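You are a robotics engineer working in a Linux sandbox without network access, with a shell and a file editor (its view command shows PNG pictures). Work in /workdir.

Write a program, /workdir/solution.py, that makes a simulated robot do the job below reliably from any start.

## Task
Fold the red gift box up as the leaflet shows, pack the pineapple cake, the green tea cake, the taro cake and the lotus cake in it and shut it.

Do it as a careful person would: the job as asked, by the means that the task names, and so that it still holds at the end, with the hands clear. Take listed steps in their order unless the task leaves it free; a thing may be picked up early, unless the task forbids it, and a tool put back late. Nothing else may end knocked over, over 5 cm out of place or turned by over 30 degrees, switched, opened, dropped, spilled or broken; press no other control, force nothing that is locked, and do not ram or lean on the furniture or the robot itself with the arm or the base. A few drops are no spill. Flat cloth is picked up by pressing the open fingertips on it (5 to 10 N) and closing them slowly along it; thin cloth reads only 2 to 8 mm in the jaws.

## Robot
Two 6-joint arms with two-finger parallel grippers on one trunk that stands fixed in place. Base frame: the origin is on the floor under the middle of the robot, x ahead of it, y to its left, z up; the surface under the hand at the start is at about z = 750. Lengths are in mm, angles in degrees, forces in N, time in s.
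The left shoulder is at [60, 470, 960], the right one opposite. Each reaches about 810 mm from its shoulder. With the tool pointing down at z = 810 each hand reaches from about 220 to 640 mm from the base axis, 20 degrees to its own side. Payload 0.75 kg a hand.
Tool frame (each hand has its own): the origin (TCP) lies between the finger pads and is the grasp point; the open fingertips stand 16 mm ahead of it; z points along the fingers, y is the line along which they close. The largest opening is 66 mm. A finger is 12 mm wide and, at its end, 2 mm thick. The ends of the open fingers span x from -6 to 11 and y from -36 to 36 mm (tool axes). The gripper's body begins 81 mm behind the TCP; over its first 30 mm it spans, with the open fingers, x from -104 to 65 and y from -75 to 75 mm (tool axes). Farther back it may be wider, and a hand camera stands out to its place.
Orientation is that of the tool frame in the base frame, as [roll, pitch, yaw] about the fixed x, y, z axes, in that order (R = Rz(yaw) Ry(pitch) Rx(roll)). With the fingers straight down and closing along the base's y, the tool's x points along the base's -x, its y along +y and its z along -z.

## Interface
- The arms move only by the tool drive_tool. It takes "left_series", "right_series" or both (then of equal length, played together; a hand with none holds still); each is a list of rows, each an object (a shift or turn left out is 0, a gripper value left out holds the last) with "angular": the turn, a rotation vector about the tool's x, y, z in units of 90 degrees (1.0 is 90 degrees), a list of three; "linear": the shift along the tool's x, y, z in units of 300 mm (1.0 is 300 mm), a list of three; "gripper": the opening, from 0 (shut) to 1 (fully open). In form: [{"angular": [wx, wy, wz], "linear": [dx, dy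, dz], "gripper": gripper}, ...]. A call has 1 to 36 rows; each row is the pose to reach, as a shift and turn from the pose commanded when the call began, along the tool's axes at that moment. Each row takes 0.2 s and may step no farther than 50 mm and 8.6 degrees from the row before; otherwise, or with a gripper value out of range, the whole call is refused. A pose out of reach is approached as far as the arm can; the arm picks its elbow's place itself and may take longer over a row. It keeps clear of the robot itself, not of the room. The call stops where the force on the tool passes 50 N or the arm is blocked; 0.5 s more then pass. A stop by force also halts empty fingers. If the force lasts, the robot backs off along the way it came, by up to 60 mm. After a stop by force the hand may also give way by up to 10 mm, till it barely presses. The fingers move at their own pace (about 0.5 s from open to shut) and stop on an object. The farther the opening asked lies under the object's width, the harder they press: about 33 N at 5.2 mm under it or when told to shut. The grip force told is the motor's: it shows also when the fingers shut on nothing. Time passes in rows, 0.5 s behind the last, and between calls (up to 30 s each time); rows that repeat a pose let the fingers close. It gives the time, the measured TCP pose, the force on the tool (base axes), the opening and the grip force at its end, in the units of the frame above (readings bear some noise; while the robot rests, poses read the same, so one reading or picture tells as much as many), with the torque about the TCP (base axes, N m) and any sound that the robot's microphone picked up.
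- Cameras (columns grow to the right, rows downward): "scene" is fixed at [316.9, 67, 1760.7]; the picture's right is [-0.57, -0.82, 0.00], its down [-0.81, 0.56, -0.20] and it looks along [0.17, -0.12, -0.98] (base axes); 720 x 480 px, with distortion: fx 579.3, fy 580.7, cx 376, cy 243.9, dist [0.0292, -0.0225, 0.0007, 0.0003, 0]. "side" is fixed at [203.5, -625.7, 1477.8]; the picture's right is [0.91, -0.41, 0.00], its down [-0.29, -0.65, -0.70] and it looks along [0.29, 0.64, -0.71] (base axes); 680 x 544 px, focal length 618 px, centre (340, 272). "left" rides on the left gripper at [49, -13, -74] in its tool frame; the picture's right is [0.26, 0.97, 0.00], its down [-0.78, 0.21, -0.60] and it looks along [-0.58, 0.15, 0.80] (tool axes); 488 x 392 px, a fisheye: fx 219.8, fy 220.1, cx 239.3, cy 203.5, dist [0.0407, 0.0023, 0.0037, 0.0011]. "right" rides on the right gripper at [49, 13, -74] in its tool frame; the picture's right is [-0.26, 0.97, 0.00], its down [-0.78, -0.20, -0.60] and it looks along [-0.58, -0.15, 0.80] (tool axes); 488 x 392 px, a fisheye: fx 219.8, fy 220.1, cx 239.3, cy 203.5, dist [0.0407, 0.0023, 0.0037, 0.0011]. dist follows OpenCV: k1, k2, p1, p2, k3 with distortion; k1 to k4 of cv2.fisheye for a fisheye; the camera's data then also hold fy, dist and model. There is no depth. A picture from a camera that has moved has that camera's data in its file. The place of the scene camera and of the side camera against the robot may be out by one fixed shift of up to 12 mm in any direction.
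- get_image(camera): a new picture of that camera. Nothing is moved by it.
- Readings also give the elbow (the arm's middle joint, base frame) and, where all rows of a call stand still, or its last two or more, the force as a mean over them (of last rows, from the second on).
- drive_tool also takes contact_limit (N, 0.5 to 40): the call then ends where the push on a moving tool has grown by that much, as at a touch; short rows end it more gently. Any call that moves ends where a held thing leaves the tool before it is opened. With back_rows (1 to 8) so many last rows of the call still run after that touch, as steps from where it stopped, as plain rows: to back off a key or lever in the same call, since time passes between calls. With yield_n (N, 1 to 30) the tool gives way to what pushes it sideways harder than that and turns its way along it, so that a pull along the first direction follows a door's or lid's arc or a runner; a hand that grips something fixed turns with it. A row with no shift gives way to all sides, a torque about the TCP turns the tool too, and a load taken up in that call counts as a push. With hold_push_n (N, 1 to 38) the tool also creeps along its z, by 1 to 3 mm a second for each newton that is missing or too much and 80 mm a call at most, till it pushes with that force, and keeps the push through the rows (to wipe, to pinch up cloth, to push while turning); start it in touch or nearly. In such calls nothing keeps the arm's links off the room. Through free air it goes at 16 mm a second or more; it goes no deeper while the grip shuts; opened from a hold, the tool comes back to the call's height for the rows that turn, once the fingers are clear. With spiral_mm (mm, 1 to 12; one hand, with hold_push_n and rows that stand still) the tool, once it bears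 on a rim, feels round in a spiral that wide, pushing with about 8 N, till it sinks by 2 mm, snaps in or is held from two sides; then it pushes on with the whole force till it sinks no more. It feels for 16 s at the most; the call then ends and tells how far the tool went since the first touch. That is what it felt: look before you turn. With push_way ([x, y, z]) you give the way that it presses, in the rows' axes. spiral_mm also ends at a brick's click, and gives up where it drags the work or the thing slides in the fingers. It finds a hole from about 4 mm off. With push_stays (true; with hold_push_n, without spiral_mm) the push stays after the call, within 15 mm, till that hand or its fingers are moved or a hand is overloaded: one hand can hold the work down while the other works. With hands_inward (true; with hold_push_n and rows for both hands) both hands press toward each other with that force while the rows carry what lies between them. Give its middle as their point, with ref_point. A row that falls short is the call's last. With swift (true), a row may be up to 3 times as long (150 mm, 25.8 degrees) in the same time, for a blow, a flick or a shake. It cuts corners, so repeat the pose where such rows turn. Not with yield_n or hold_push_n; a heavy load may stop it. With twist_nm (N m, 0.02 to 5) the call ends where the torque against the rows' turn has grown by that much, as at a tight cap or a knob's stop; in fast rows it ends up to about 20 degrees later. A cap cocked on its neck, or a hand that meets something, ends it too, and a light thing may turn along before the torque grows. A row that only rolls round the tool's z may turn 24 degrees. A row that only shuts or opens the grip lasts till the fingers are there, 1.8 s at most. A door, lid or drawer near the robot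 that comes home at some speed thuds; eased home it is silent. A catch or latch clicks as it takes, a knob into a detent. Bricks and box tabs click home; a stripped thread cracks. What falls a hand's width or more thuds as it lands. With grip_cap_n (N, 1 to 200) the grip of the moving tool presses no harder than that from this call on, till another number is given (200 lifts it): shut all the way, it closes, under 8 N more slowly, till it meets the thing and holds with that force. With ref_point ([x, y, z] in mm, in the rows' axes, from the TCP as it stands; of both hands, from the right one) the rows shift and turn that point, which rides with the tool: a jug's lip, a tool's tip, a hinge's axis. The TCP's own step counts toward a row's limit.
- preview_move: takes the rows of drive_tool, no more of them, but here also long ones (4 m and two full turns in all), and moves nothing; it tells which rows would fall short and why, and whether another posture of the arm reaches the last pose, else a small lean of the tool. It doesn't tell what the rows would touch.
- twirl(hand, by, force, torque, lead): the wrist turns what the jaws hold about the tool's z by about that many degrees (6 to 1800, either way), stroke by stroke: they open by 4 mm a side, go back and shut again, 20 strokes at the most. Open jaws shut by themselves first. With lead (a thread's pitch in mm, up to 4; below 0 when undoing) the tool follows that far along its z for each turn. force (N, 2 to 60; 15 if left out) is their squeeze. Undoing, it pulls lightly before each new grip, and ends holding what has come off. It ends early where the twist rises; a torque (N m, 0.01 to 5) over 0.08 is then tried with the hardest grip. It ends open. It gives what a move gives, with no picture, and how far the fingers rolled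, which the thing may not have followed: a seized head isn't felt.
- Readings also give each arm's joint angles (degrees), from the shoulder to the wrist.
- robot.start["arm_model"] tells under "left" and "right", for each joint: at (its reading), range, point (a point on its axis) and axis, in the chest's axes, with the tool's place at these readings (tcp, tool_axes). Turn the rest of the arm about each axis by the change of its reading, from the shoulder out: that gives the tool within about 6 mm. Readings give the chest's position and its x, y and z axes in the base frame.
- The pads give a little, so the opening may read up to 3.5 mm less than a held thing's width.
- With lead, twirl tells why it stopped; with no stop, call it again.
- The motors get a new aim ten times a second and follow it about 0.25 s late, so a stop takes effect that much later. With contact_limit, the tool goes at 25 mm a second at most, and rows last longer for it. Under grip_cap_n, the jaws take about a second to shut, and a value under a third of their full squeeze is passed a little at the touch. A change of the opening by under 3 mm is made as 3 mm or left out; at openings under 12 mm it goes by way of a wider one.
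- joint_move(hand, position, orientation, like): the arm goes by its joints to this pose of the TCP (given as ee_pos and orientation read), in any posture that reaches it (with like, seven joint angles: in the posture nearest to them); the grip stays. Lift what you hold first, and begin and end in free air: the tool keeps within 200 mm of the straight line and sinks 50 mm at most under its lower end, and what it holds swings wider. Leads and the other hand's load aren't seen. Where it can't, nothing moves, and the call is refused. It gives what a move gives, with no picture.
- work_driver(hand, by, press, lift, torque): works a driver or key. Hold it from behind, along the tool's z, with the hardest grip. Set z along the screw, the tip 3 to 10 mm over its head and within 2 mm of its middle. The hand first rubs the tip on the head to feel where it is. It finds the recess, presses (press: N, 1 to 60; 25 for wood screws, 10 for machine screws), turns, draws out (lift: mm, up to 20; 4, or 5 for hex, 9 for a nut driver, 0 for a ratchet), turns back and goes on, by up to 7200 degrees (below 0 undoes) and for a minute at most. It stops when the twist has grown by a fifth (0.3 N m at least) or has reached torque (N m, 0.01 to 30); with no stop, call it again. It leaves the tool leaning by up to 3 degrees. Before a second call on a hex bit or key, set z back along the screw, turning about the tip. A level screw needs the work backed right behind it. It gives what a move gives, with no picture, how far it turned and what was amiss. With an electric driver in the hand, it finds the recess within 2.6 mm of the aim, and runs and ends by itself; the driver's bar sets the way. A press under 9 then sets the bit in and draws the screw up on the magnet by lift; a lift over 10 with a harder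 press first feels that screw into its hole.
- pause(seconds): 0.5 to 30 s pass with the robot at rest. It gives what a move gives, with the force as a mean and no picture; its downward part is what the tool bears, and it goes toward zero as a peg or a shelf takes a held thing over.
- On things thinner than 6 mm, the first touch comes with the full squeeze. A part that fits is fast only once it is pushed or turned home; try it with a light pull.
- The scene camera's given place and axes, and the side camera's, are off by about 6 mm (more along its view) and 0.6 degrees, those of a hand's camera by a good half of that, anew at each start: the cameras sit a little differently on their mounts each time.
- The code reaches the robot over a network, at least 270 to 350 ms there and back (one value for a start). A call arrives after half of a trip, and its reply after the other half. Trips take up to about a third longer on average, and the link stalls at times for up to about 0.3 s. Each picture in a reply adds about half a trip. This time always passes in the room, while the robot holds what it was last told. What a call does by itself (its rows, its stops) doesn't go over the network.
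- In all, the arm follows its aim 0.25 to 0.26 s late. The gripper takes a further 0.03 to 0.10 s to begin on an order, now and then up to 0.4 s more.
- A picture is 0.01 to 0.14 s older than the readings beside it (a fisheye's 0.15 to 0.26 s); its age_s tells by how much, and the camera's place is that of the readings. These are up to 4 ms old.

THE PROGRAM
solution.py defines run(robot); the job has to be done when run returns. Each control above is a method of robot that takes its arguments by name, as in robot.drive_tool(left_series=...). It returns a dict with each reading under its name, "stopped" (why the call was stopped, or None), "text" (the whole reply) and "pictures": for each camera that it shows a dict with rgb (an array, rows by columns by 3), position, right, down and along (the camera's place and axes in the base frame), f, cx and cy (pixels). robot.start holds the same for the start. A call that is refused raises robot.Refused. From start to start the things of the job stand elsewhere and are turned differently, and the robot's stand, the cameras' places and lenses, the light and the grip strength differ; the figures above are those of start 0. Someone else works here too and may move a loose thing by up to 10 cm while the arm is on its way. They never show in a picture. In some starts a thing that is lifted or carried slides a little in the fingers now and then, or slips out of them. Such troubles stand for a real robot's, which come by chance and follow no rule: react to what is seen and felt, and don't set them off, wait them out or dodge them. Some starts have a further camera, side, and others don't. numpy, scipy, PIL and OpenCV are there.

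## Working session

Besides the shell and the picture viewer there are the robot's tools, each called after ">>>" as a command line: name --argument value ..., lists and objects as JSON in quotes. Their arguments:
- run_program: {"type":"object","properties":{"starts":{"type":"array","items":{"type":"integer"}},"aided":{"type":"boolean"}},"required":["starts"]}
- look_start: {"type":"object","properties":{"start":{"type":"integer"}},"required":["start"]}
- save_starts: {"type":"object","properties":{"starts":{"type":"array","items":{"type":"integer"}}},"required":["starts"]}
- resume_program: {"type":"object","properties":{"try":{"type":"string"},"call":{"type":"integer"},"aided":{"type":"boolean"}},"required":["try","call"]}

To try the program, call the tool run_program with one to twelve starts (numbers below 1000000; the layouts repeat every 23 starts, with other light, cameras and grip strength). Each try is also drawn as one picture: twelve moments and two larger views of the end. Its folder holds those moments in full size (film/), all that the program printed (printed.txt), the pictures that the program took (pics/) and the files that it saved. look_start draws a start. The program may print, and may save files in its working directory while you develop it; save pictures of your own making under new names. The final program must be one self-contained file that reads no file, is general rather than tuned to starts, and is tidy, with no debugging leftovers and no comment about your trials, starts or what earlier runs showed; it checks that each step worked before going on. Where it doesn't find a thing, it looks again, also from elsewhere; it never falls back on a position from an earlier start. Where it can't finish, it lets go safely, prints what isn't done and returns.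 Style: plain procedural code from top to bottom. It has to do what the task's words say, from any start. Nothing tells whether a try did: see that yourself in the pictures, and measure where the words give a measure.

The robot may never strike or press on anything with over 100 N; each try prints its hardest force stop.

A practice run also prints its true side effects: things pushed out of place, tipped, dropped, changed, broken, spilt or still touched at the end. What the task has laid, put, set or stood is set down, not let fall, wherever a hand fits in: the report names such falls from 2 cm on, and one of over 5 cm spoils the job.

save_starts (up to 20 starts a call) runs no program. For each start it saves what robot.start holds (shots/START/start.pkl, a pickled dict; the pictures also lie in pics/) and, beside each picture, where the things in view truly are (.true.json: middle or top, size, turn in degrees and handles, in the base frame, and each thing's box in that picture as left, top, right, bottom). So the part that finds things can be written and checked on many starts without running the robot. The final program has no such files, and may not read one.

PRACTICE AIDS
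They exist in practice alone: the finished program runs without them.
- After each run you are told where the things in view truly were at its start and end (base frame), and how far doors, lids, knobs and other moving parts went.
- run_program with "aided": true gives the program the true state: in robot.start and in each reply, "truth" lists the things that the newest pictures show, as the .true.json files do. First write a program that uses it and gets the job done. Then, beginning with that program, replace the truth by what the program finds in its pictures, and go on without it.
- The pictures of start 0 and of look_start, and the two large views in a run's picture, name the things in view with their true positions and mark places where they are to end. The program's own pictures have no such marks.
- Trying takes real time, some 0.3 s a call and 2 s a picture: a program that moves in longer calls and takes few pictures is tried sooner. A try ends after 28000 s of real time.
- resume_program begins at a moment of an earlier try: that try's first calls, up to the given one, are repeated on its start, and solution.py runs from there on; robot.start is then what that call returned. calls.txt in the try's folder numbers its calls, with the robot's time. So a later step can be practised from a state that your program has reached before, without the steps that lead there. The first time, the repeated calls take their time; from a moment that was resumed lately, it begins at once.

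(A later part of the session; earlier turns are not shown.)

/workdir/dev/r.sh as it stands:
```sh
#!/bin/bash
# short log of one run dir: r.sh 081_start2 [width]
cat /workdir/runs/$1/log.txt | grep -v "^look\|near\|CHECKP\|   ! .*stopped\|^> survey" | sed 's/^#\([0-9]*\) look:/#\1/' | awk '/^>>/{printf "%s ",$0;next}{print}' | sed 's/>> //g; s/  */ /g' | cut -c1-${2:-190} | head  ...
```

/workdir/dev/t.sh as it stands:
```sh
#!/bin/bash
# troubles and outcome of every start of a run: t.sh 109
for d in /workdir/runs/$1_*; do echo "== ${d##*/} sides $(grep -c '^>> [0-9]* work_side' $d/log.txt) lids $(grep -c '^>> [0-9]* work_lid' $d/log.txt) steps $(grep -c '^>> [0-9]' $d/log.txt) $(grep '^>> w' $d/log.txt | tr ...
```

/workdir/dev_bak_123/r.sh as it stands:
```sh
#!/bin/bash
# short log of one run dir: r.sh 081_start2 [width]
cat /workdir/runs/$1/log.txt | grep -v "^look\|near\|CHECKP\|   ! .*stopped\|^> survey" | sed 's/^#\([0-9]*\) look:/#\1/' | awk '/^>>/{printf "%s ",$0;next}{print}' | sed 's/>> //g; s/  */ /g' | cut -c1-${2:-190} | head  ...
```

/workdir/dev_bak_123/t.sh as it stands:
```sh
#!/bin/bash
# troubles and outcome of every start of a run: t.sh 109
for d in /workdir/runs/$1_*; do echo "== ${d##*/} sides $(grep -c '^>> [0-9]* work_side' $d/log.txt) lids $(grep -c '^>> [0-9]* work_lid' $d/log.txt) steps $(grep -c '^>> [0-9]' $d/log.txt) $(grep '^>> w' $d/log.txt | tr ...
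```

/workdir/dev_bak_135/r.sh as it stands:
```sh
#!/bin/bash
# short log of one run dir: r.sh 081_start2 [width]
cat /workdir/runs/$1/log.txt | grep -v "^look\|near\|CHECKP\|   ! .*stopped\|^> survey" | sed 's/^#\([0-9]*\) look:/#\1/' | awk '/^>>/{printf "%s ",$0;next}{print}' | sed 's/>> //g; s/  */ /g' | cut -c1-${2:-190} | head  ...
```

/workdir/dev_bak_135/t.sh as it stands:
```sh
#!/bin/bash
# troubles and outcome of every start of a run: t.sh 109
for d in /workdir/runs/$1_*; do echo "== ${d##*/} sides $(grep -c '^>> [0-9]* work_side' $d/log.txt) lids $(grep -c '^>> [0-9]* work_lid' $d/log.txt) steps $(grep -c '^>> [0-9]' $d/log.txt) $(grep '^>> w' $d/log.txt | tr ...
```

```bash
cd /workdir/dev; ./t.sh 167; ./r.sh 167_start1030
```

```text
== 167_start1030 sides 0 lids 0 steps 23 
TROUBLE the flat box doesn't slide into place ['place_blank:1702']
Not done: bring the flat box to hand; raise the front wall; 
== 167_start1031 sides 6 lids 1 steps 41  w 11.8 w 18.6
TROUBLE the green tea cake isn't in the fingers ['park:1484', 'pick:1464']
The box is folded, packed and shut.
== 167_start1032 sides 9 lids 0 steps 30  w 8.4 w 8.4 w 8.4 w 8.4 w 8.4 w 8.4 w 8.4
TROUBLE a side wall doesn't click in ['fold_side:1791']
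Not done: roll the left side wall in; roll the right side wa
== 167_start1033 sides 6 lids 1 steps 39  w 7.8 w 17.7
TROUBLE the taro cake isn't in the fingers ['park:1484', 'pick:1464']
The box is folded, packed and shut.
== 167_start1034 sides 6 lids 1 steps 40  w 20.0 w 8.1
The box is folded, packed and shut.
== 167_start1035 sides 6 lids 1 steps 39  w 19.2 w 19.2
The box is folded, packed and shut.
== 167_start1036 sides 6 lids 1 steps 39  w 8.2 w 18.2
The box is folded, packed and shut.
== 167_start1037 sides 6 lids 1 steps 37  w 8.1 w 18.9
The box is folded, packed and shut.
== 167_start1038 sides 6 lids 1 steps 41  w 12.2 w 8.0
TROUBLE stopped in row 11 (right hand): the force on the tool changed by as much as was asked ['drag_blank:804']
The box is folded, packed and shut.
== 167_start1039 sides 6 lids 1 steps 36  w 8.2 w 18.4
The box is folded, packed and shut.
2 find_blank 44 clear_bench found (10s, 8 pics) p[520. 307.] err [-2.3 -0.1] 0 g[444. 221.] err [-4.8 4.6] 0 t[ 455. -402.] err [-3.1 -0.2] 1 l[ 275. -225.] err [0.1 1.7] 1 
54 park lotus 71 park green tea 86 place_blank #0 | box 437 -1 752 57 t0
92 drag_blank #1 | box 423 -7 752 51 t0
103 push_blank #2 | box 381 18 752 36 t0
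114 push_blank #3 | box 340 2 752 23 t0
125 push_blank #4 | box 319 -2 752 19 t0
136 push_blank #5 | box 297 -8 752 16 t0
147 push_blank #6 | box 286 -41 752 -1 t0
158 push_blank #7 | box 284 -47 752 -5 t0
169 push_blank #8 | box 286 -48 752 1 t0
180 push_blank #9 | box 285 -55 752 -3 t0
191 push_blank #10 | box 284 -57 752 3 t0
202 push_blank #11 | box 282 -66 752 -1 t0
213 push_blank #12 | box 281 -74 752 -4 t0
224 push_blank #13 | box 279 -76 752 1 t0
235 push_blank #14 | box 277 -84 752 -3 t0
246 push_blank #15 | box 274 -86 752 2 t0
257 push_blank #16 | box 273 -94 752 -2 t0
268 push_blank #17 | box 268 -96 752 3 t0
279 push_blank #18 | box 266 -102 752 -1 t0
TROUBLE the flat box doesn't slide into place ['place_blank:1702']
#19 trouble: | box 266 -102 752 -1 t0
Not done: bring the flat box to hand; raise the front wall; 
```

```bash
cd /workdir/dev; cat t.py z.py
```

```text
# ---------------------------------------------------------------- placing the hands

UP, AHEAD = np.array([0, 0, 1.0]), np.array([1.0, 0, 0])


def axes(z, x):
    z = unit(z)
    y = unit(np.cross(z, x))
    return np.c_[np.cross(y, z), y, z]


def tool(p, z, x):
    return STATE["box"] @ pose(axes(z, x), p)


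HAND_CORNERS = np.array([(x, s * y, z) for s in (1, -1) for x, y, z in
                         ((-30, 75, -97), (22, 75, -97), (-107, 22, -108), (-107, 22, -152), (63, 26, -85), (0, 36, 0))])


def reachable(hand, T):
    """Whether the arm gets there, with the hand clear of the robot's own platform."""
    corners = apply(T, HAND_CORNERS)
    if np.any((corners[:, 0] < 224) & (corners[:, 2] < 860)):
        return False
    try:
        return joints_for(hand, T)[4] > np.radians(15)
    except Trouble:
        return False


def leaning(hand, p, least=20, trail=(0, 0, 0)):
    """A fingertip pose at p with the hand leaning to its own side, as little as the reach allows, and toward trail."""
    for tilt in range(least, 56, 5):
        for ahead in (0, 0.2, 0.4):
            T = pose(axes(np.subtract([ahead, -SIDE[hand] * np.tan(np.radians(tilt)), -1], trail), -AHEAD), p)
            if T[2, 2] < -0.67 and reachable(hand, shift(8, -8 * SIDE[hand], -5) @ T) and reachable(hand, shift(0, 0, 40) @ T):
                return T
    return None


def watching(hand):
    """A posture beside the box from which the hand's camera sees all of it."""
    middle = STATE["box"][:3, 3]
    eye = np.array([middle[0] - 30, middle[1] + 230 * SIDE[hand], middle[2] + 270])
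    view = axes(middle + [0, 0, 30] - eye, -SIDE[hand] * AHEAD)
    return joints_for(hand, pose(view, eye) @ turn(0, np.radians(-12)) @ inv(ARM[hand]["mount"]))


def stand_aside():
    rows = {hand: swing(hand, watching(hand), 66) for hand in HANDS}
    send({hand: rows[hand] + rows[hand][-1:] for hand in HANDS})
    for hand in HANDS:
        if ARM[hand]["guessed"]:
            jump(hand, watching(hand))


def look(*groups):
    """Stand aside, take a picture with every camera, and bring the model of the box up to date."""
    if not attempt(stand_aside):
        stand_aside()
    STATE["pics"] = [snap(name) for name in HANDS + tuple(STATE["fixed"])]
    return update_box(STATE["pics"], groups)


def find_table(pics):
    """Map how far each place lies inside the table's edge."""
    z = STATE["box"][2, 3]
    pale = sum(from_above(pic, np.float32(redness(pic)[1].min(2) > 0.6), z, 5.0) for pic in pics)
    plan = cv2.morphologyEx(np.uint8(pale > 1.5), cv2.MORPH_OPEN, np.ones((7, 7)))
    hull = cv2.fillConvexPoly(np.zeros_like(plan), cv2.convexHull(cv2.findNonZero(plan)), 1)
    STATE["table"] = 5.0 * cv2.distanceTransform(hull, cv2.DIST_L2, 5)


def on_table(p, margin):
    return STATE["table"][np.clip(p[0] / 5, 0, 179).astype(int), np.clip(p[1] / 5 + 150, 0, 299).astype(int)] >= margin


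MIDDLE = shift(0, 42, 0)


def drag_blank(goal):
    """Drag the flat blank toward a pose, with the fingertips of both hands pressed on it."""
    spots = [(u, v) for v, wide in ((-80, 110), (-30, 180), (30, 180), (80, 110), (130, 70), (175, 100), (235, 50))
             for u in np.linspace(-wide, wide, 1 + wide // 20)]
    start = STATE["box"] @ MIDDLE
    way = untwist(inv(start) @ goal @ MIDDLE)
    for share in (1, 0.7, 0.5, 0.35, 0.2):
        path = [start @ twist(way * share * t) @ inv(MIDDLE) for t in np.linspace(0, 1, 7)]
        tracks = [np.array([apply(T, [u, v, CARD + 1]) for T in path]) for u, v in spots]
        tracks = [P for P in tracks if all(295 < p[0] < max(goal[0, 3] + 160, start[0, 3] + 60) and on_table(p, 20) for p in P)]
        usable = [[P for P in tracks if all(leaning(hand, p) is not None for p in P)] for hand in HANDS]
        pairs = [(np.min(P[:, 1] - Q[:, 1]), P, Q) for P in usable[0] for Q in usable[1]]
        apart, *pair = max(pairs, key=lambda pair: pair[0], default=[0])
        if apart > 170:
            break
    else:
        raise Trouble("the flat box can't be reached with both hands")
    poses = {hand: [leaning(hand, p) for p in P] for hand, P in zip(HANDS, pair)}
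    send({hand: swing(hand, joints_for(hand, shift(0, 0, 40) @ poses[hand][0]), 0) for hand in HANDS})
    send({hand: route(hand, poses[hand][:1], 50) + route(hand, poses[hand][:1], force=-8 * UP) for hand in HANDS})
    send({hand: [(command_for(hand, blend(A, B, t), 2 * unit(B[:3, 3] - A[:3, 3]) - 8 * UP), 0)
                 for A, B in zip(poses[hand], poses[hand][1:]) for t in (0.33, 0.67, 1)] for hand in HANDS}, contact_limit=30)
    send({hand: route(hand, [poses[hand][-1]]) + route(hand, [shift(0, 0, 40) @ poses[hand][-1]]) for hand in HANDS})
    STATE["box"] = path[-1]


def make_pushes():
    """Strokes of a fingertip against the blank's edge: its track, and the shift and turn of the blank's middle.

    Places are complex numbers in the blank's own axes; each stroke has nine steps."""
    half = [(0 - 96j, 1j), (45 - 107j, 1j), (95 - 104j, 1j), (152 - 51j, 1j), (183 - 49j, 1j), (152 + 51j, -1j), (183 + 49j, -1j),
            (0 + 258j, -1j), (38 + 258j, -1j), (135 - 72j, -1), (135 + 72j, -1), (200 - 33j, -1), (200, -1), (200 + 33j, -1),
            (120 + 171j, -1), (72 + 223j, -1)]
    pushes = []
    for point, inward in half + [(-np.conj(point), -np.conj(inward)) for point, inward in half]:
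        for slant, length in itertools.product((-0.3, 0.01, 0.3), (20, 35, 55, 80, 110, 150)):
            lever, way = point - 42j - 4 * inward, inward * np.exp(1j * slant)
            spin = (np.conj(lever) * way).imag / 115 ** 2
            turns = np.exp(1j * spin * np.linspace(0, length, 9) / abs(way + 1j * spin * lever))
            shifts = way * (turns - 1) / (1j * spin)
            pushes.append([shifts + turns * lever - 9 * inward * (np.arange(9) == 0), shifts, turns])
    return np.transpose(pushes, (1, 0, 2))


PUSHES = make_pushes()
CORNERS = np.array([complex(u, v - 42) for outline in OUTLINES.values() for u, v in outline if np.hypot(u, v - 42) > 165])


def rate_pushes(place, facing, goal, farthest):
    """For each stroke from a pose of the blank: how far from the goal it ends, its hand, its track and its end."""
    track, middle, turns = place + facing * PUSHES[0], place + facing * PUSHES[1], facing * PUSHES[2]
    aim = np.clip(middle[:, -1].real, STATE["nearest"], goal[0, 3]) + 1j * goal[1, 3]
    miss = np.hypot(np.abs(middle[:, -1] - aim), 200 * np.angle(turns[:, -1] / complex(*goal[:2, 0])))
    free = on_table((track.real, track.imag), 15) & (track.real > 292) & (track.real < farthest + 150)
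    free &= on_table((middle.real, middle.imag), 45) & (middle.real < farthest + 20)
    for top, _ in STATE["cakes"].values():
        cake = (complex(*top[:2, 3]) - middle[:, 2::2]) / turns[:, 2::2]
        free[:, 2::2] &= np.abs(cake[..., None] - CORNERS).min(2) > 45
        free &= np.abs(track - complex(*top[:2, 3])) > 60
    ease = []
    for hand in HANDS:
        ray = track - complex(60, 470 * SIDE[hand])
        outward = np.diff(np.abs(ray)) / np.abs(np.diff(ray))
        ease.append(np.minimum(0.6 - outward.max(1), (680 - np.abs(ray).max(1)) / 200))
    miss[~free.all(1) | (np.max(ease, 0) < 0)] = np.inf
    return miss, np.argmax(ease, 0), track, middle[:, -1], turns[:, -1]


def push_blank(goal):
    """Push the flat blank by its edge toward a pose, with the first of the few strokes that lead nearest.

    The fingertips trail behind the hand, so that they don't wedge against the table."""
    start, goal = STATE["box"] @ MIDDLE, goal @ MIDDLE
    farthest = max(start[0, 3], goal[0, 3] + 25)
    miss, hands, tracks, places, facings = rate_pushes(complex(*start[:2, 3]), complex(*start[:2, 0]), goal, farthest)
    plans = beam = [(miss[i], i, places[i], facings[i]) for i in np.argsort(miss)[:max(1, np.isfinite(miss).sum())]]
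    for toll in (14, 24, 32):
        longer = []
        for _, first, *end in beam:
            further, _, _, *ends = rate_pushes(*end, goal, farthest)
            longer += [(further[i] + toll, first, ends[0][i], ends[1][i]) for i in np.argsort(further)[:6]]
        beam = sorted(longer, key=FIRST)[:100]
        plans = plans + beam
    best = min(plans, key=lambda plan: plan[0] + 0.1 * miss[plan[1]])[1]
    hand = HANDS[hands[best]]
    points = np.array([(p.real, p.imag, start[2, 3]) for p in tracks[best]])
    way = unit(points[-1] - points[0])
    for trail in (0.4, 0.2, 0):
        poses = [leaning(hand, p, 0, trail * way) for p in points]
        if np.isfinite(miss[best]) and all(T is not None for T in poses):
            break
    else:
        raise Trouble("the flat box is out of reach")
    poses = [shift(0, 0, 5 * abs(T[2, 0]) - 1) @ T for T in poses]
    send({hand: swing(hand, joints_for(hand, shift(0, 0, 40) @ poses[0]), 0), other(hand): swing(other(hand), HOME)})
    move(hand, poses[0], speed=40, force=-1.5 * UP)
    move(hand, *poses, speed=25, force=1.5 * (way - UP), contact_limit=20)
    move(hand, shift(0, 0, 40) @ poses[-1])
    STATE["box"] = level(places[best].real, places[best].imag, start[2, 3], np.angle(facings[best])) @ inv(MIDDLE)


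# ---------------------------------------------------------------- the job

def find_blank():
    for _ in range(3):
        STATE["box"] = max((search_blank(snap(name), 750) for name in STATE["fixed"]), key=FIRST)[1]
        STATE.update(views=[], places=[])
        good = survey()
        if min(good[hand] for hand in HANDS) >= 4:
            return
    raise Trouble("the flat box isn't found")


def clear_bench():
    """Choose the place to work at, and set the cakes that lie in the way aside."""
    find_table(find_cakes(TINTS))
    STATE["nearest"] = next((x for x in range(362, 450, 5) if on_table((x, 0), 65)), 450)
    x = max(STATE["nearest"], min((STATE["box"] @ MIDDLE)[0, 3] - 25, 405))
    lid = np.sign(STATE["box"][1, 1])
    STATE["bench"] = level(x, -30 * lid, STATE["box"][2, 3], np.pi * (lid < 0))
    for _ in range(10):
        names = [name for name, (top, _) in STATE["cakes"].items() if in_the_way(top[:2, 3])]
        if not names:
            return
        name = min(names, key=lambda name: STATE["cakes"][name][0][0, 3])
        if not attempt(park, name):
            find_cakes([name])
    raise Trouble("the cakes can't be moved out of the way")


def away(goal):
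    """How far the box is from a pose."""
    return np.linalg.norm(untwist(inv(goal) @ STATE["box"]) * [1, 1, 1, 200, 200, 200])


def place_blank():
    """Drag the blank to the bench, or a little nearer; where the fingertips slip on it, push it by its edge."""
    step, fallback, goal = drag_blank, push_blank, STATE["bench"]
    look()
    for limit in np.interp(range(18), [7, 17], [34, 70]):
        before = STATE["box"]
        if away(shift(np.clip(before[0, 3], STATE["nearest"], goal[0, 3]) - goal[0, 3], 0, 0) @ goal) < limit:
            return
        done = attempt(step, goal)
        expected = away(before)
        look()
        if not done or away(before) < 0.35 * expected:
            step, fallback = fallback, step
    raise Trouble("the flat box doesn't slide into place")


def raise_wall(name):
    s = np.sign(STATE["box"][1, 1])
    behind, before = HANDS[::int(s)]
    for _ in range(7):
        folds = STATE["folds"]
        if folds[name] > 63:
            return
        if folds["back"] + folds["lid"] < 15:
            attempt(raise_lid, behind)
            look("back lid", "tuck")
        elif name == "front":
            attempt(lift_front_wall if folds["front"] < 15 else press_front_wall, before, s)
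            look("front", "fear+", "fear-", "lid")
        else:
            attempt(press_back_wall, behind, s)
            look("back lid", "tuck", "bear+", "bear-")
    raise Trouble("the %s wall doesn't stay up" % name)


def face_box():
    """See that the box stands between the arms with its lid toward the robot."""
    goal = level(max(407, STATE["bench"][0, 3]), 0, STATE["box"][2, 3], np.pi / 2)
    for limit in (17, 22, 26, 30):
        if away(goal) < limit:
            return
        attempt(turn_box, goal)
        look()
    raise Trouble("the box doesn't turn")


def work_ears(hand, names):
    hold(other(hand), -32 * SIDE[hand], 0)
    for name in names:
        fold_ear(hand, name)
    let_go(other(hand))


def fold_ears(hand, n):
    for _ in range(4):
        names = [name for name in ("fear" + n, "bear" + n) if STATE["folds"][name] < 70]
        if not names:
            return
        face_box()
        attempt(work_ears, hand, names)
        look("front", "back", *names)
    raise Trouble("the ears don't stay in")


def work_side(hand, n):
    holder, far = other(hand), "+-"[n == "+"]
    angles = [STATE["folds"][name + n] for name in ("outer", "top", "inner")]
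    if angles[0] < 25:
        hold(holder, -32 * SIDE[hand], 0)
        if sum(angles) < 12:
            pry(hand, crease("inner" + n) @ shift(-3, 0, 0), 54.2, 76)
        elif sum(angles) < 28:
            raise_side(hand, n)
        else:
            lift_side(hand, n)
        let_go(holder)
    elif STATE["folds"]["outer" + far] > 80:
        hold(holder, -38 * SIDE[hand], -18, 20)
        roll_side(hand, n)
        step_back(holder)
        latch_side(hand, n)
    else:
        straight_up = angles[1] + angles[2] < 65
        if straight_up:
            square_walls(hand, n)
        roll_side(hand, n, held=straight_up)
        latch_side(hand, n)


def fold_side(hand, n):
    names = [name + n for name in ("outer", "top", "inner", "fear", "bear")]
    for _ in range(9):
        face_box()
        STATE["heard"] = []
        attempt(work_side, hand, n)
        if not STATE["heard"]:
            STATE["folds"]["top" + n] = min(35, STATE["folds"]["top" + n])
        look("outer%s inner%s" % (n, n), "front", "back")
        if STATE["heard"] and STATE["folds"]["outer" + n] > 80:
            STATE["folds"].update(dict.fromkeys(names, 90))
            STATE["loose"] -= set(names)
            return
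    raise Trouble("a side wall doesn't click in")


def pack_cakes():
    look()
    names = sorted(TINTS, key=lambda name: STATE["cakes"][name][0][1, 3])
    for name, (u, v) in zip(names, ((-30, -17), (-30, 25), (30, -17), (30, 25))):
        for _ in range(4):
            attempt(pack, name, u, v)
            if packed(u, v):
                break
            find_cakes([name])
        else:
            raise Trouble("the %s cake isn't packed" % name)


def fold_flaps():
    goal = level(max(430, STATE["bench"][0, 3]), 25, STATE["box"][2, 3], np.pi / 2)
    for _ in range(10):
        folds = STATE["folds"]
        wings = [(hand, name) for hand, name in zip(HANDS, ("wing+", "wing-")) if folds[name] < 72]
        if away(goal) > 19:
            attempt(bring, goal)
            look()
        elif wings and folds["tuck"] < 25:
            attempt(work_wing, *wings[0])
            look("lid", wings[0][1])
        elif folds["tuck"] < 35:
            attempt(work_tuck)
            look("lid tuck")
        else:
            return
    raise Trouble("the lid's flaps don't stay folded")


def shut_lid():
    for _ in range(4):
        fold_flaps()
        pressed = attempt(work_lid)
        look("lid tuck")
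        if pressed and STATE["folds"]["lid"] > 81:
            return
    raise Trouble("the lid doesn't stay shut")


def run(robot):
    job = [("find the flat box", find_blank), ("find the cakes and make room", clear_bench), ("bring the flat box to hand", place_blank),
           ("raise the front wall", raise_wall, "front"), ("raise the back wall", raise_wall, "back"),
           ("turn the left ears in", fold_ears, "left", "+"), ("turn the right ears in", fold_ears, "right", "-"),
           ("roll the left side wall in", fold_side, "left", "+"), ("roll the right side wall in", fold_side, "right", "-"),
           ("press the side walls home", press_tops), ("pack the cakes", pack_cakes), ("shut the lid", shut_lid)]
    begin(robot)
    while job and attempt(*job[0][1:]):
        job.pop(0)
    if job:
        print("Not done: %s." % "; ".join(map(FIRST, job)))
    else:
        print("The box is folded, packed and shut.")
```

```bash
cd /workdir/dev; cat r.sh; ls -d /workdir/*/*167*1030* /workdir/*167*1030* 2>/dev/null; d=$(ls -d /workdir/*/*167_start1030); ls $d | head -50; cat $d/printed.txt | cut -c1-260 | sed -n 1,80p
```

```text
#!/bin/bash
# short log of one run dir: r.sh 081_start2 [width]
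cat /workdir/runs/$1/log.txt | grep -v "^look\|near\|CHECKP\|   ! .*stopped\|^> survey" | sed 's/^#\([0-9]*\) look:/#\1/' | awk '/^>>/{printf "%s ",$0;next}{print}' | sed 's/>> //g; s/  */ /g' | cut -c1-${2:-190} | head -90
/workdir/runs/167_start1030
103.ck
114.ck
125.ck
136.ck
147.ck
158.ck
169.ck
180.ck
191.ck
2.ck
202.ck
213.ck
224.ck
235.ck
246.ck
257.ck
268.ck
279.ck
44.ck
54.ck
71.ck
86.ck
92.ck
calls.txt
end.ck
film
film.png
log.txt
near57.pkl
near74.pkl
over54.pkl
pics
pk00.pkl
pk00.png
pk01.pkl
pk01.png
pk02.pkl
pk02.png
pk03.pkl
pk03.png
pk04.pkl
pk04.png
pk05.pkl
pk05.png
pk06.pkl
pk06.png
pk07.pkl
pk07.png
pk08.pkl
pk08.png
```

View /workdir/runs/167_start1030/film.png

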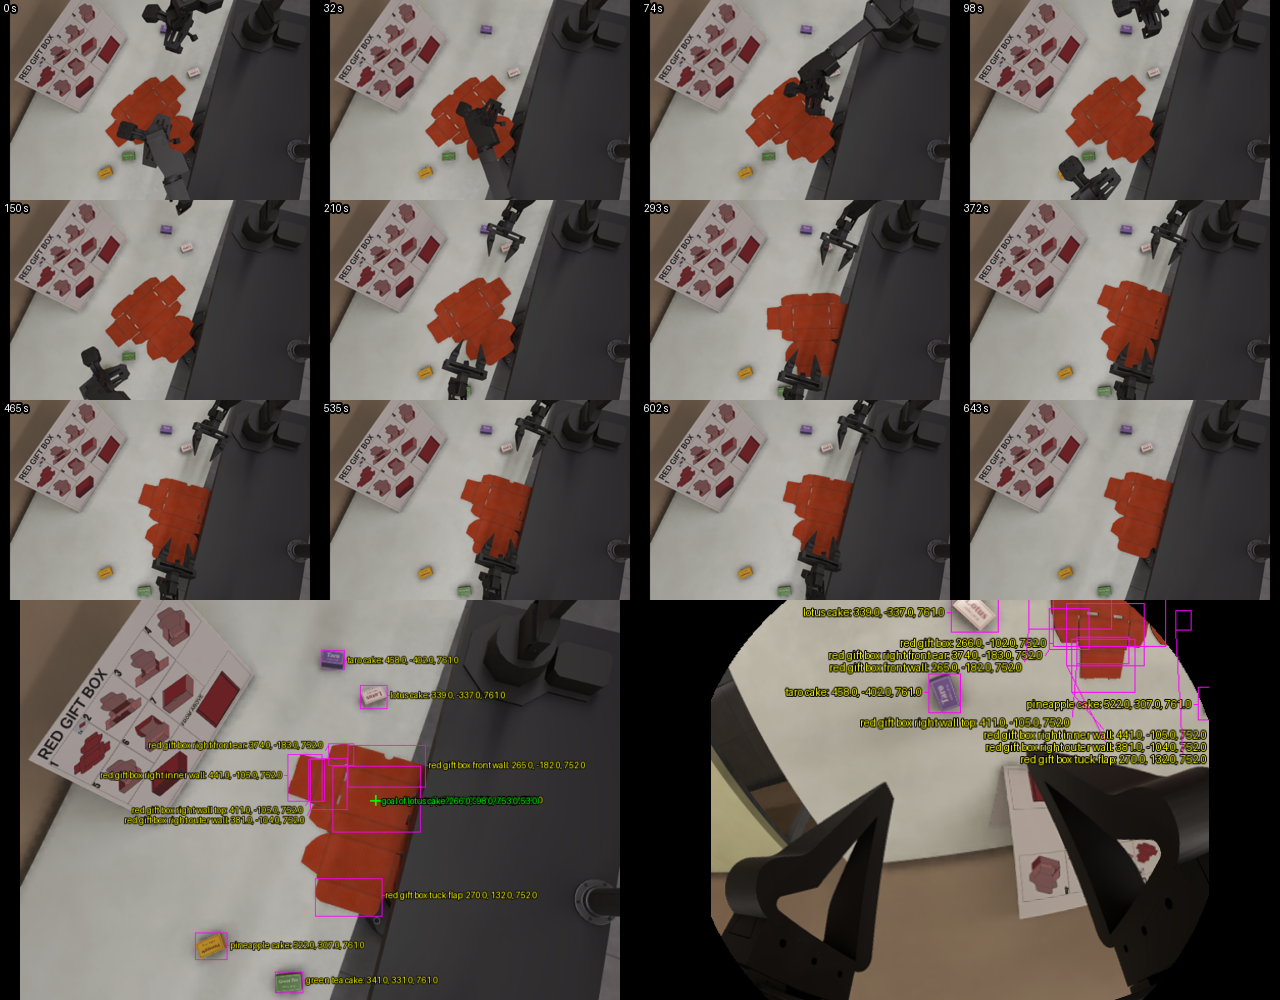

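```bash
cd /workdir/dev; cat dbg.py | head -150; cut -c1-250 /workdir/runs/167_start1030/log.txt | head -50
```

```text
# ---- debug helpers
import pickle, time, traceback
def log(*a):
    with open('log.txt','a') as f: __import__('builtins').print(*a,file=f)
np.set_printoptions(suppress=True,linewidth=200,precision=1)
SHORT={'front wall':'front','back wall':'back','lid':'lid','tuck flap':'tuck'}
for _s,_n in (('right','+'),('left','-')):
    for _a,_b in (('outer wall','outer'),('wall top','top'),('inner wall','inner'),('front ear','fear'),('back ear','bear'),('lid wing','wing')): SHORT[_s+' '+_a]=_b+_n
class Counted:
    def __init__(s,r,n=0): s.r=r; s.n=n; s.start=r.start; s.truth={}; s.Refused=getattr(r,"Refused",KeyError)
    def __getattr__(s,k):
        def f(**kw):
            s.n+=1; r=getattr(s.r,k)(**kw)
            if k in('drive_tool','joint_move','pause'):
                for l in r['text'].splitlines():
                    if not l.startswith(('clock','left_','right_','chest','left joints allow','right joints allow','stops so far')): log('   !',s.n,l)
            if k=='get_image':
                for t in r.get('truth',[]): s.truth[t['name']]=t
            return r
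        return f
def checkpoint(name):
    st={k:v for k,v in STATE.items() if k not in('robot','views','pics')}
    pickle.dump((st,ARM,STATE['robot'].n),open(name+'.ck','wb')); name.isdigit() or log("CHECKPOINT",name,"call",STATE["robot"].n)
def restore(robot,path):
    st,arm,n=pickle.load(open('/workdir/runs/'+path+'.ck','rb')); STATE.update(st); ARM.update(arm); STATE['robot']=Counted(robot,n); STATE['views']=[]; STATE.setdefault('loose',{n for n in STATE['folds'] if n not in STATE.get('latched',[]) and n[:3]!='top'}); STATE['folds']={**FLAT,**STATE['folds']}; STATE['carrying']=False; STATE.setdefault('nearest',362); STATE['talk']=0; [a.setdefault('guessed',False) for a in ARM.values()]
_k=[0]; _last={}
def peek(label,cams=('left','right','scene','side'),pics=None,extra=None):
    rb=STATE['robot']; ims=[]
    if not pics: rb.truth={}; pics=[snap(c) for c in cams if c in HANDS or c in STATE['fixed']]
    pics=[{k:v for k,v in p.items() if k not in('red','even','votes')} for p in pics]
    for p in pics:
        im=p['rgb']; c=p['name']
        if c not in HANDS:
            m=apply(inv(p['pose'])@STATE['box'],[0,30,50]); u=project(p,m); s=400/(p['f']*400/m[2])
            im=cv2.warpAffine(im,np.array([[s,0,240-s*u[0]],[0,s,196-s*u[1]]]),(480,392),flags=cv2.INTER_CUBIC)
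        ims.append((255*(im/255.)**0.7).astype(np.uint8))
    im=np.ascontiguousarray(np.hstack(ims)); cv2.putText(im,'%d %s'%(_k[0],label),(5,20),0,0.7,(0,0,255),2)
    cv2.imwrite('pk%02d.png'%_k[0],im[...,::-1])
    T=rb.truth; b=T.get('red gift box')
    pickle.dump((pics,T,{k:v for k,v in STATE.items() if k in('box','folds')},{h:(tip_pose(h),ARM[h]['q'],ARM[h]['grip']) for h in HANDS},extra),open('pk%02d.pkl'%_k[0],'wb'))
    log('#%d %s:'%(_k[0],label),' '.join('%s=%.0f'%x for x in sorted((SHORT[n[13:]],t['now']) for n,t in T.items() if 'now' in t and abs(t['now']-_last.get(n,0))>1.5)), '| box',b and '%d %d %d %d t%d'%(*b['centre'],b['yaw'],b['tilt'])); _k[0]+=1
    _last.update({n:t['now'] for n,t in T.items() if 'now' in t and abs(t['now']-_last.get(n,0))>1.5})
def where(h,label=''):
    with open('wh.pkl','ab') as f: pickle.dump((h,label,solve_joints(h,ARM[h]['command']),ARM[h]['q'],STATE['reply'][h+'_contact_force'],STATE['reply'][h+'_torque']),f)
    B=STATE['box']; r=STATE['reply']
    log('  ',label,h[0],'at',(inv(B)@tip_pose(h))[:3,3],'aim',(inv(B)@ARM[h]['aim'])[:3,3],'F',np.array(r[h+'_contact_force'])@B[:3,:3],'w',r[h+'_grip_width'])
def print(*a,**k):
    if str(a[:1])[2:].startswith(('Not done','The box is')): log(a[0][:60])
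    if k or str(a[:1])=="('EXC',)" or "MOCK" in globals() or "TR" in globals() or "bad" in globals(): __import__("builtins").print(*a,**k)
real_run=run
def run(robot):
    try: main(robot)
    except Exception: log(traceback.format_exc()[-700:]); print('EXC')
    checkpoint('end')
_look=look
def look(*s):
    if 'MOCK' in globals():
        send({h:swing(h,watching(h),66) for h in HANDS}); return 1
    rb=STATE['robot']; rb.truth={}; before=(STATE['box'],dict(STATE['folds'])); t0=time.process_time(); r=_look(*s); B=STATE['box']
    log('look %.2f (%.0fs) box'%(r,time.process_time()-t0),B[:3,3],'%.1f'%np.degrees(np.arctan2(B[1,0],B[0,0])),'moved',untwist(inv(before[0])@B)[[0,1,5]]*[1,1,57.3],' '.join('%s=%.0f'%(n,a) for n,a in sorted(STATE['folds'].items()) if abs(a)>2))
    peek('look',pics=STATE['pics'],extra=(before,s)); return r
_send0=send
def send(commands,**o):
    k=STATE.get('talk')
    if not k: return _send0(commands,**o)
    n=max(map(len,commands.values()))
    for i in range(0,n,k):
        _send0({h:r[min(i,len(r)-1):i+k] for h,r in commands.items()},**o)
        for h in commands: where(h)
        if STATE.get('cams'): peek('t',STATE['cams'])
def traced(f,show=lambda r:''):
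    def g(*a,**k):
        r=f(*a,**k); log('>',f.__name__,*[x for x in a if isinstance(x,str)],show(r),'call',STATE['robot'].n); return r
    g.__name__=f.__name__; return g
_attempt=attempt
def attempt(step,*a):
    def f(*a):
        try: step(*a)
        except Exception as e: log('TROUBLE',re.sub('the force on the tool passed its|\\(the readings.*','',str(e)),[x.name+':%d'%x.lineno for x in traceback.extract_tb(e.__traceback__)[1:]]); peek('trouble'); raise
    f.__name__=step.__name__
    if step is not stand_aside: checkpoint('%d'%STATE['robot'].n); log(">>",STATE["robot"].n,step.__name__,*[x for x in a if isinstance(x,str)])
    return _attempt(f,*a)
survey=traced(survey,str)
def cake_err(name,fit):
    t=STATE['robot'].truth.get(name+' cake')
    if not fit: return 'None'
    if not t: return str(fit[0][:2,3])
    return '%s err %s %.0f %s'%(fit[0][:2,3].round(),fit[0][:2,3]-t['centre'][:2],(np.degrees(np.arctan2(fit[0][1,0],fit[0][0,0]))-t['yaw']+90)%180-90,'' if fit[1]==FACES[0] else fit[1])
def lean(p): return {k:v for k,v in p.items() if k not in('red','even','votes')}
_find_cakes=find_cakes
def find_cakes(names):
    t=time.process_time(); pics=_find_cakes(names)
    log('found (%.0fs, %d pics)'%(time.process_time()-t,len(pics)),*[n[0]+cake_err(n,STATE['cakes'][n]) for n in names])
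    pickle.dump(([lean(p) for p in pics],STATE['box'],STATE['robot'].truth),open('over%d.pkl'%STATE['robot'].n,'wb')); return pics
_check_cake=check_cake
def check_cake(pic,name,xy,reach=22):
    r=_check_cake(pic,name,xy,reach)
    if reach==22:
        log('  near',name,cake_err(name,r and r[1:])); pickle.dump((lean(pic),name,xy,STATE['box'],STATE['robot'].truth),open('near%d.pkl'%STATE['robot'].n,'wb'))
    return r
_latch=latch_side
def latch_side(hand,n):
    log('>> w',STATE['reply'][hand+'_grip_width']); checkpoint('%d'%STATE['robot'].n); _latch(hand,n)
def auto(robot,runs):
    t=lambda r:float(open('/workdir/runs/%s/calls.txt'%r.split('/')[0]).read().splitlines()[int(r.split('/')[1])-1].split()[1])
    r=min(runs,key=lambda r:abs(t(r)-robot.start['clock'])); log(r); restore(robot,r)
_lg=let_go
def let_go(h,*a):
    if traceback.extract_stack()[-2].name=='press_lid': where(h,'lid')
    _lg(h,*a)
def folds_now(label,h,n):
    rb=STATE['robot']; rb.truth={}
    for c in ('scene',)+HANDS: snap(c)
    t={SHORT[k[13:]]:v['now'] for k,v in rb.truth.items() if 'now' in v}; b=rb.truth.get('red gift box'); B=STATE['box']; r=STATE['reply']
    log('=',label,' '.join('%s=%.0f'%(k[:2],t[k]) for k in ['front','back']+[x+n for x in('outer','top','inner')] if k in t),b and '|%d %d %d t%d'%(*b['centre'],b['tilt']),(inv(B)@(tip_pose(h)-ARM[h]['aim']))[:3,3],'F',(np.array(r[h+'_contact_force'])@B[:3,:3]).round(),'w',r[h+'_grip_width'])
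>> 2 find_blank
> survey {'left': np.int64(8), 'right': np.int64(8), 'scene': np.int64(1), 'side': np.int64(1)} call 44
>> 44 clear_bench
found (10s, 8 pics) p[520. 307.] err [-2.3 -0.1] 0  g[444. 221.] err [-4.8  4.6] 0  t[ 455. -402.] err [-3.1 -0.2] 1  l[ 275. -225.] err [0.1 1.7] 1 
>> 54 park lotus
  near lotus [ 275. -226.] err [0.4 1.3] 0 
>> 71 park green tea
  near green tea [448. 222.] err [-0.9  5.5] -1 
>> 86 place_blank
look 0.82 (0s) box [437.4   1.2 751.3] 57.2 moved [-0.   0.2 -0. ] 
#0 look:  | box 437 -1 752 57 t0
>> 92 drag_blank
look 0.84 (0s) box [423.3  -5.1 751.3] 50.6 moved [46.1 24.9 50.6] 
#1 look:  | box 423 -7 752 51 t0
>> 103 push_blank
look 0.85 (0s) box [381.1  19.8 751.3] 36.0 moved [10.6  8.9  9.6] 
#2 look:  | box 381 18 752 36 t0
>> 114 push_blank
look 0.86 (0s) box [340.4   3.6 751.3] 23.2 moved [ 6.8 14.4 11.7] 
#3 look:  | box 340 2 752 23 t0
>> 125 push_blank
look 0.86 (0s) box [319.2  -0.4 751.3] 18.6 moved [3.9 8.7 6.3] 
#4 look:  | box 319 -2 752 19 t0
>> 136 push_blank
look 0.86 (0s) box [297.9  -6.3 751.3] 16.2 moved [-8.3  3.8  1.1] 
#5 look:  | box 297 -8 752 16 t0
>> 147 push_blank
look 0.86 (0s) box [287.  -38.8 751.3] -1.0 moved [-8.8 -4.4  1.8] 
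#6 look:  | box 286 -41 752 -1 t0
>> 158 push_blank
look 0.86 (0s) box [284.7 -45.5 751.3] -5.3 moved [-0.3 -1.3  0.3] 
#7 look:  | box 284 -47 752 -5 t0
>> 169 push_blank
look 0.86 (0s) box [287.2 -46.1 751.3] 1.0 moved [ 4.2 -2.2  2. ] 
#8 look:  | box 286 -48 752 1 t0
>> 180 push_blank
look 0.86 (0s) box [285.2 -53.5 751.3] -2.8 moved [-0.2 -1.8  0.6] 
#9 look:  | box 285 -55 752 -3 t0
>> 191 push_blank
look 0.86 (0s) box [284.7 -55.2 751.3] 2.9 moved [ 1.1 -3.3  1.4] 
#10 look:  | box 284 -57 752 3 t0
>> 202 push_blank
look 0.86 (0s) box [282.9 -63.9 751.3] -0.7 moved [-0.2 -3.1  0.9] 
#11 look:  | box 282 -66 752 -1 t0
>> 213 push_blank
look 0.86 (0s) box [281.5 -72.3 751.3] -4.5 moved [ 0.7 -2.9  0.6] 
#12 look:  | box 281 -74 752 -4 t0
>> 224 push_blank
look 0.86 (0s) box [279.6 -74.1 751.3] 1.0 moved [-0.2 -3.4  1.2] 
#13 look:  | box 279 -76 752 1 t0
```

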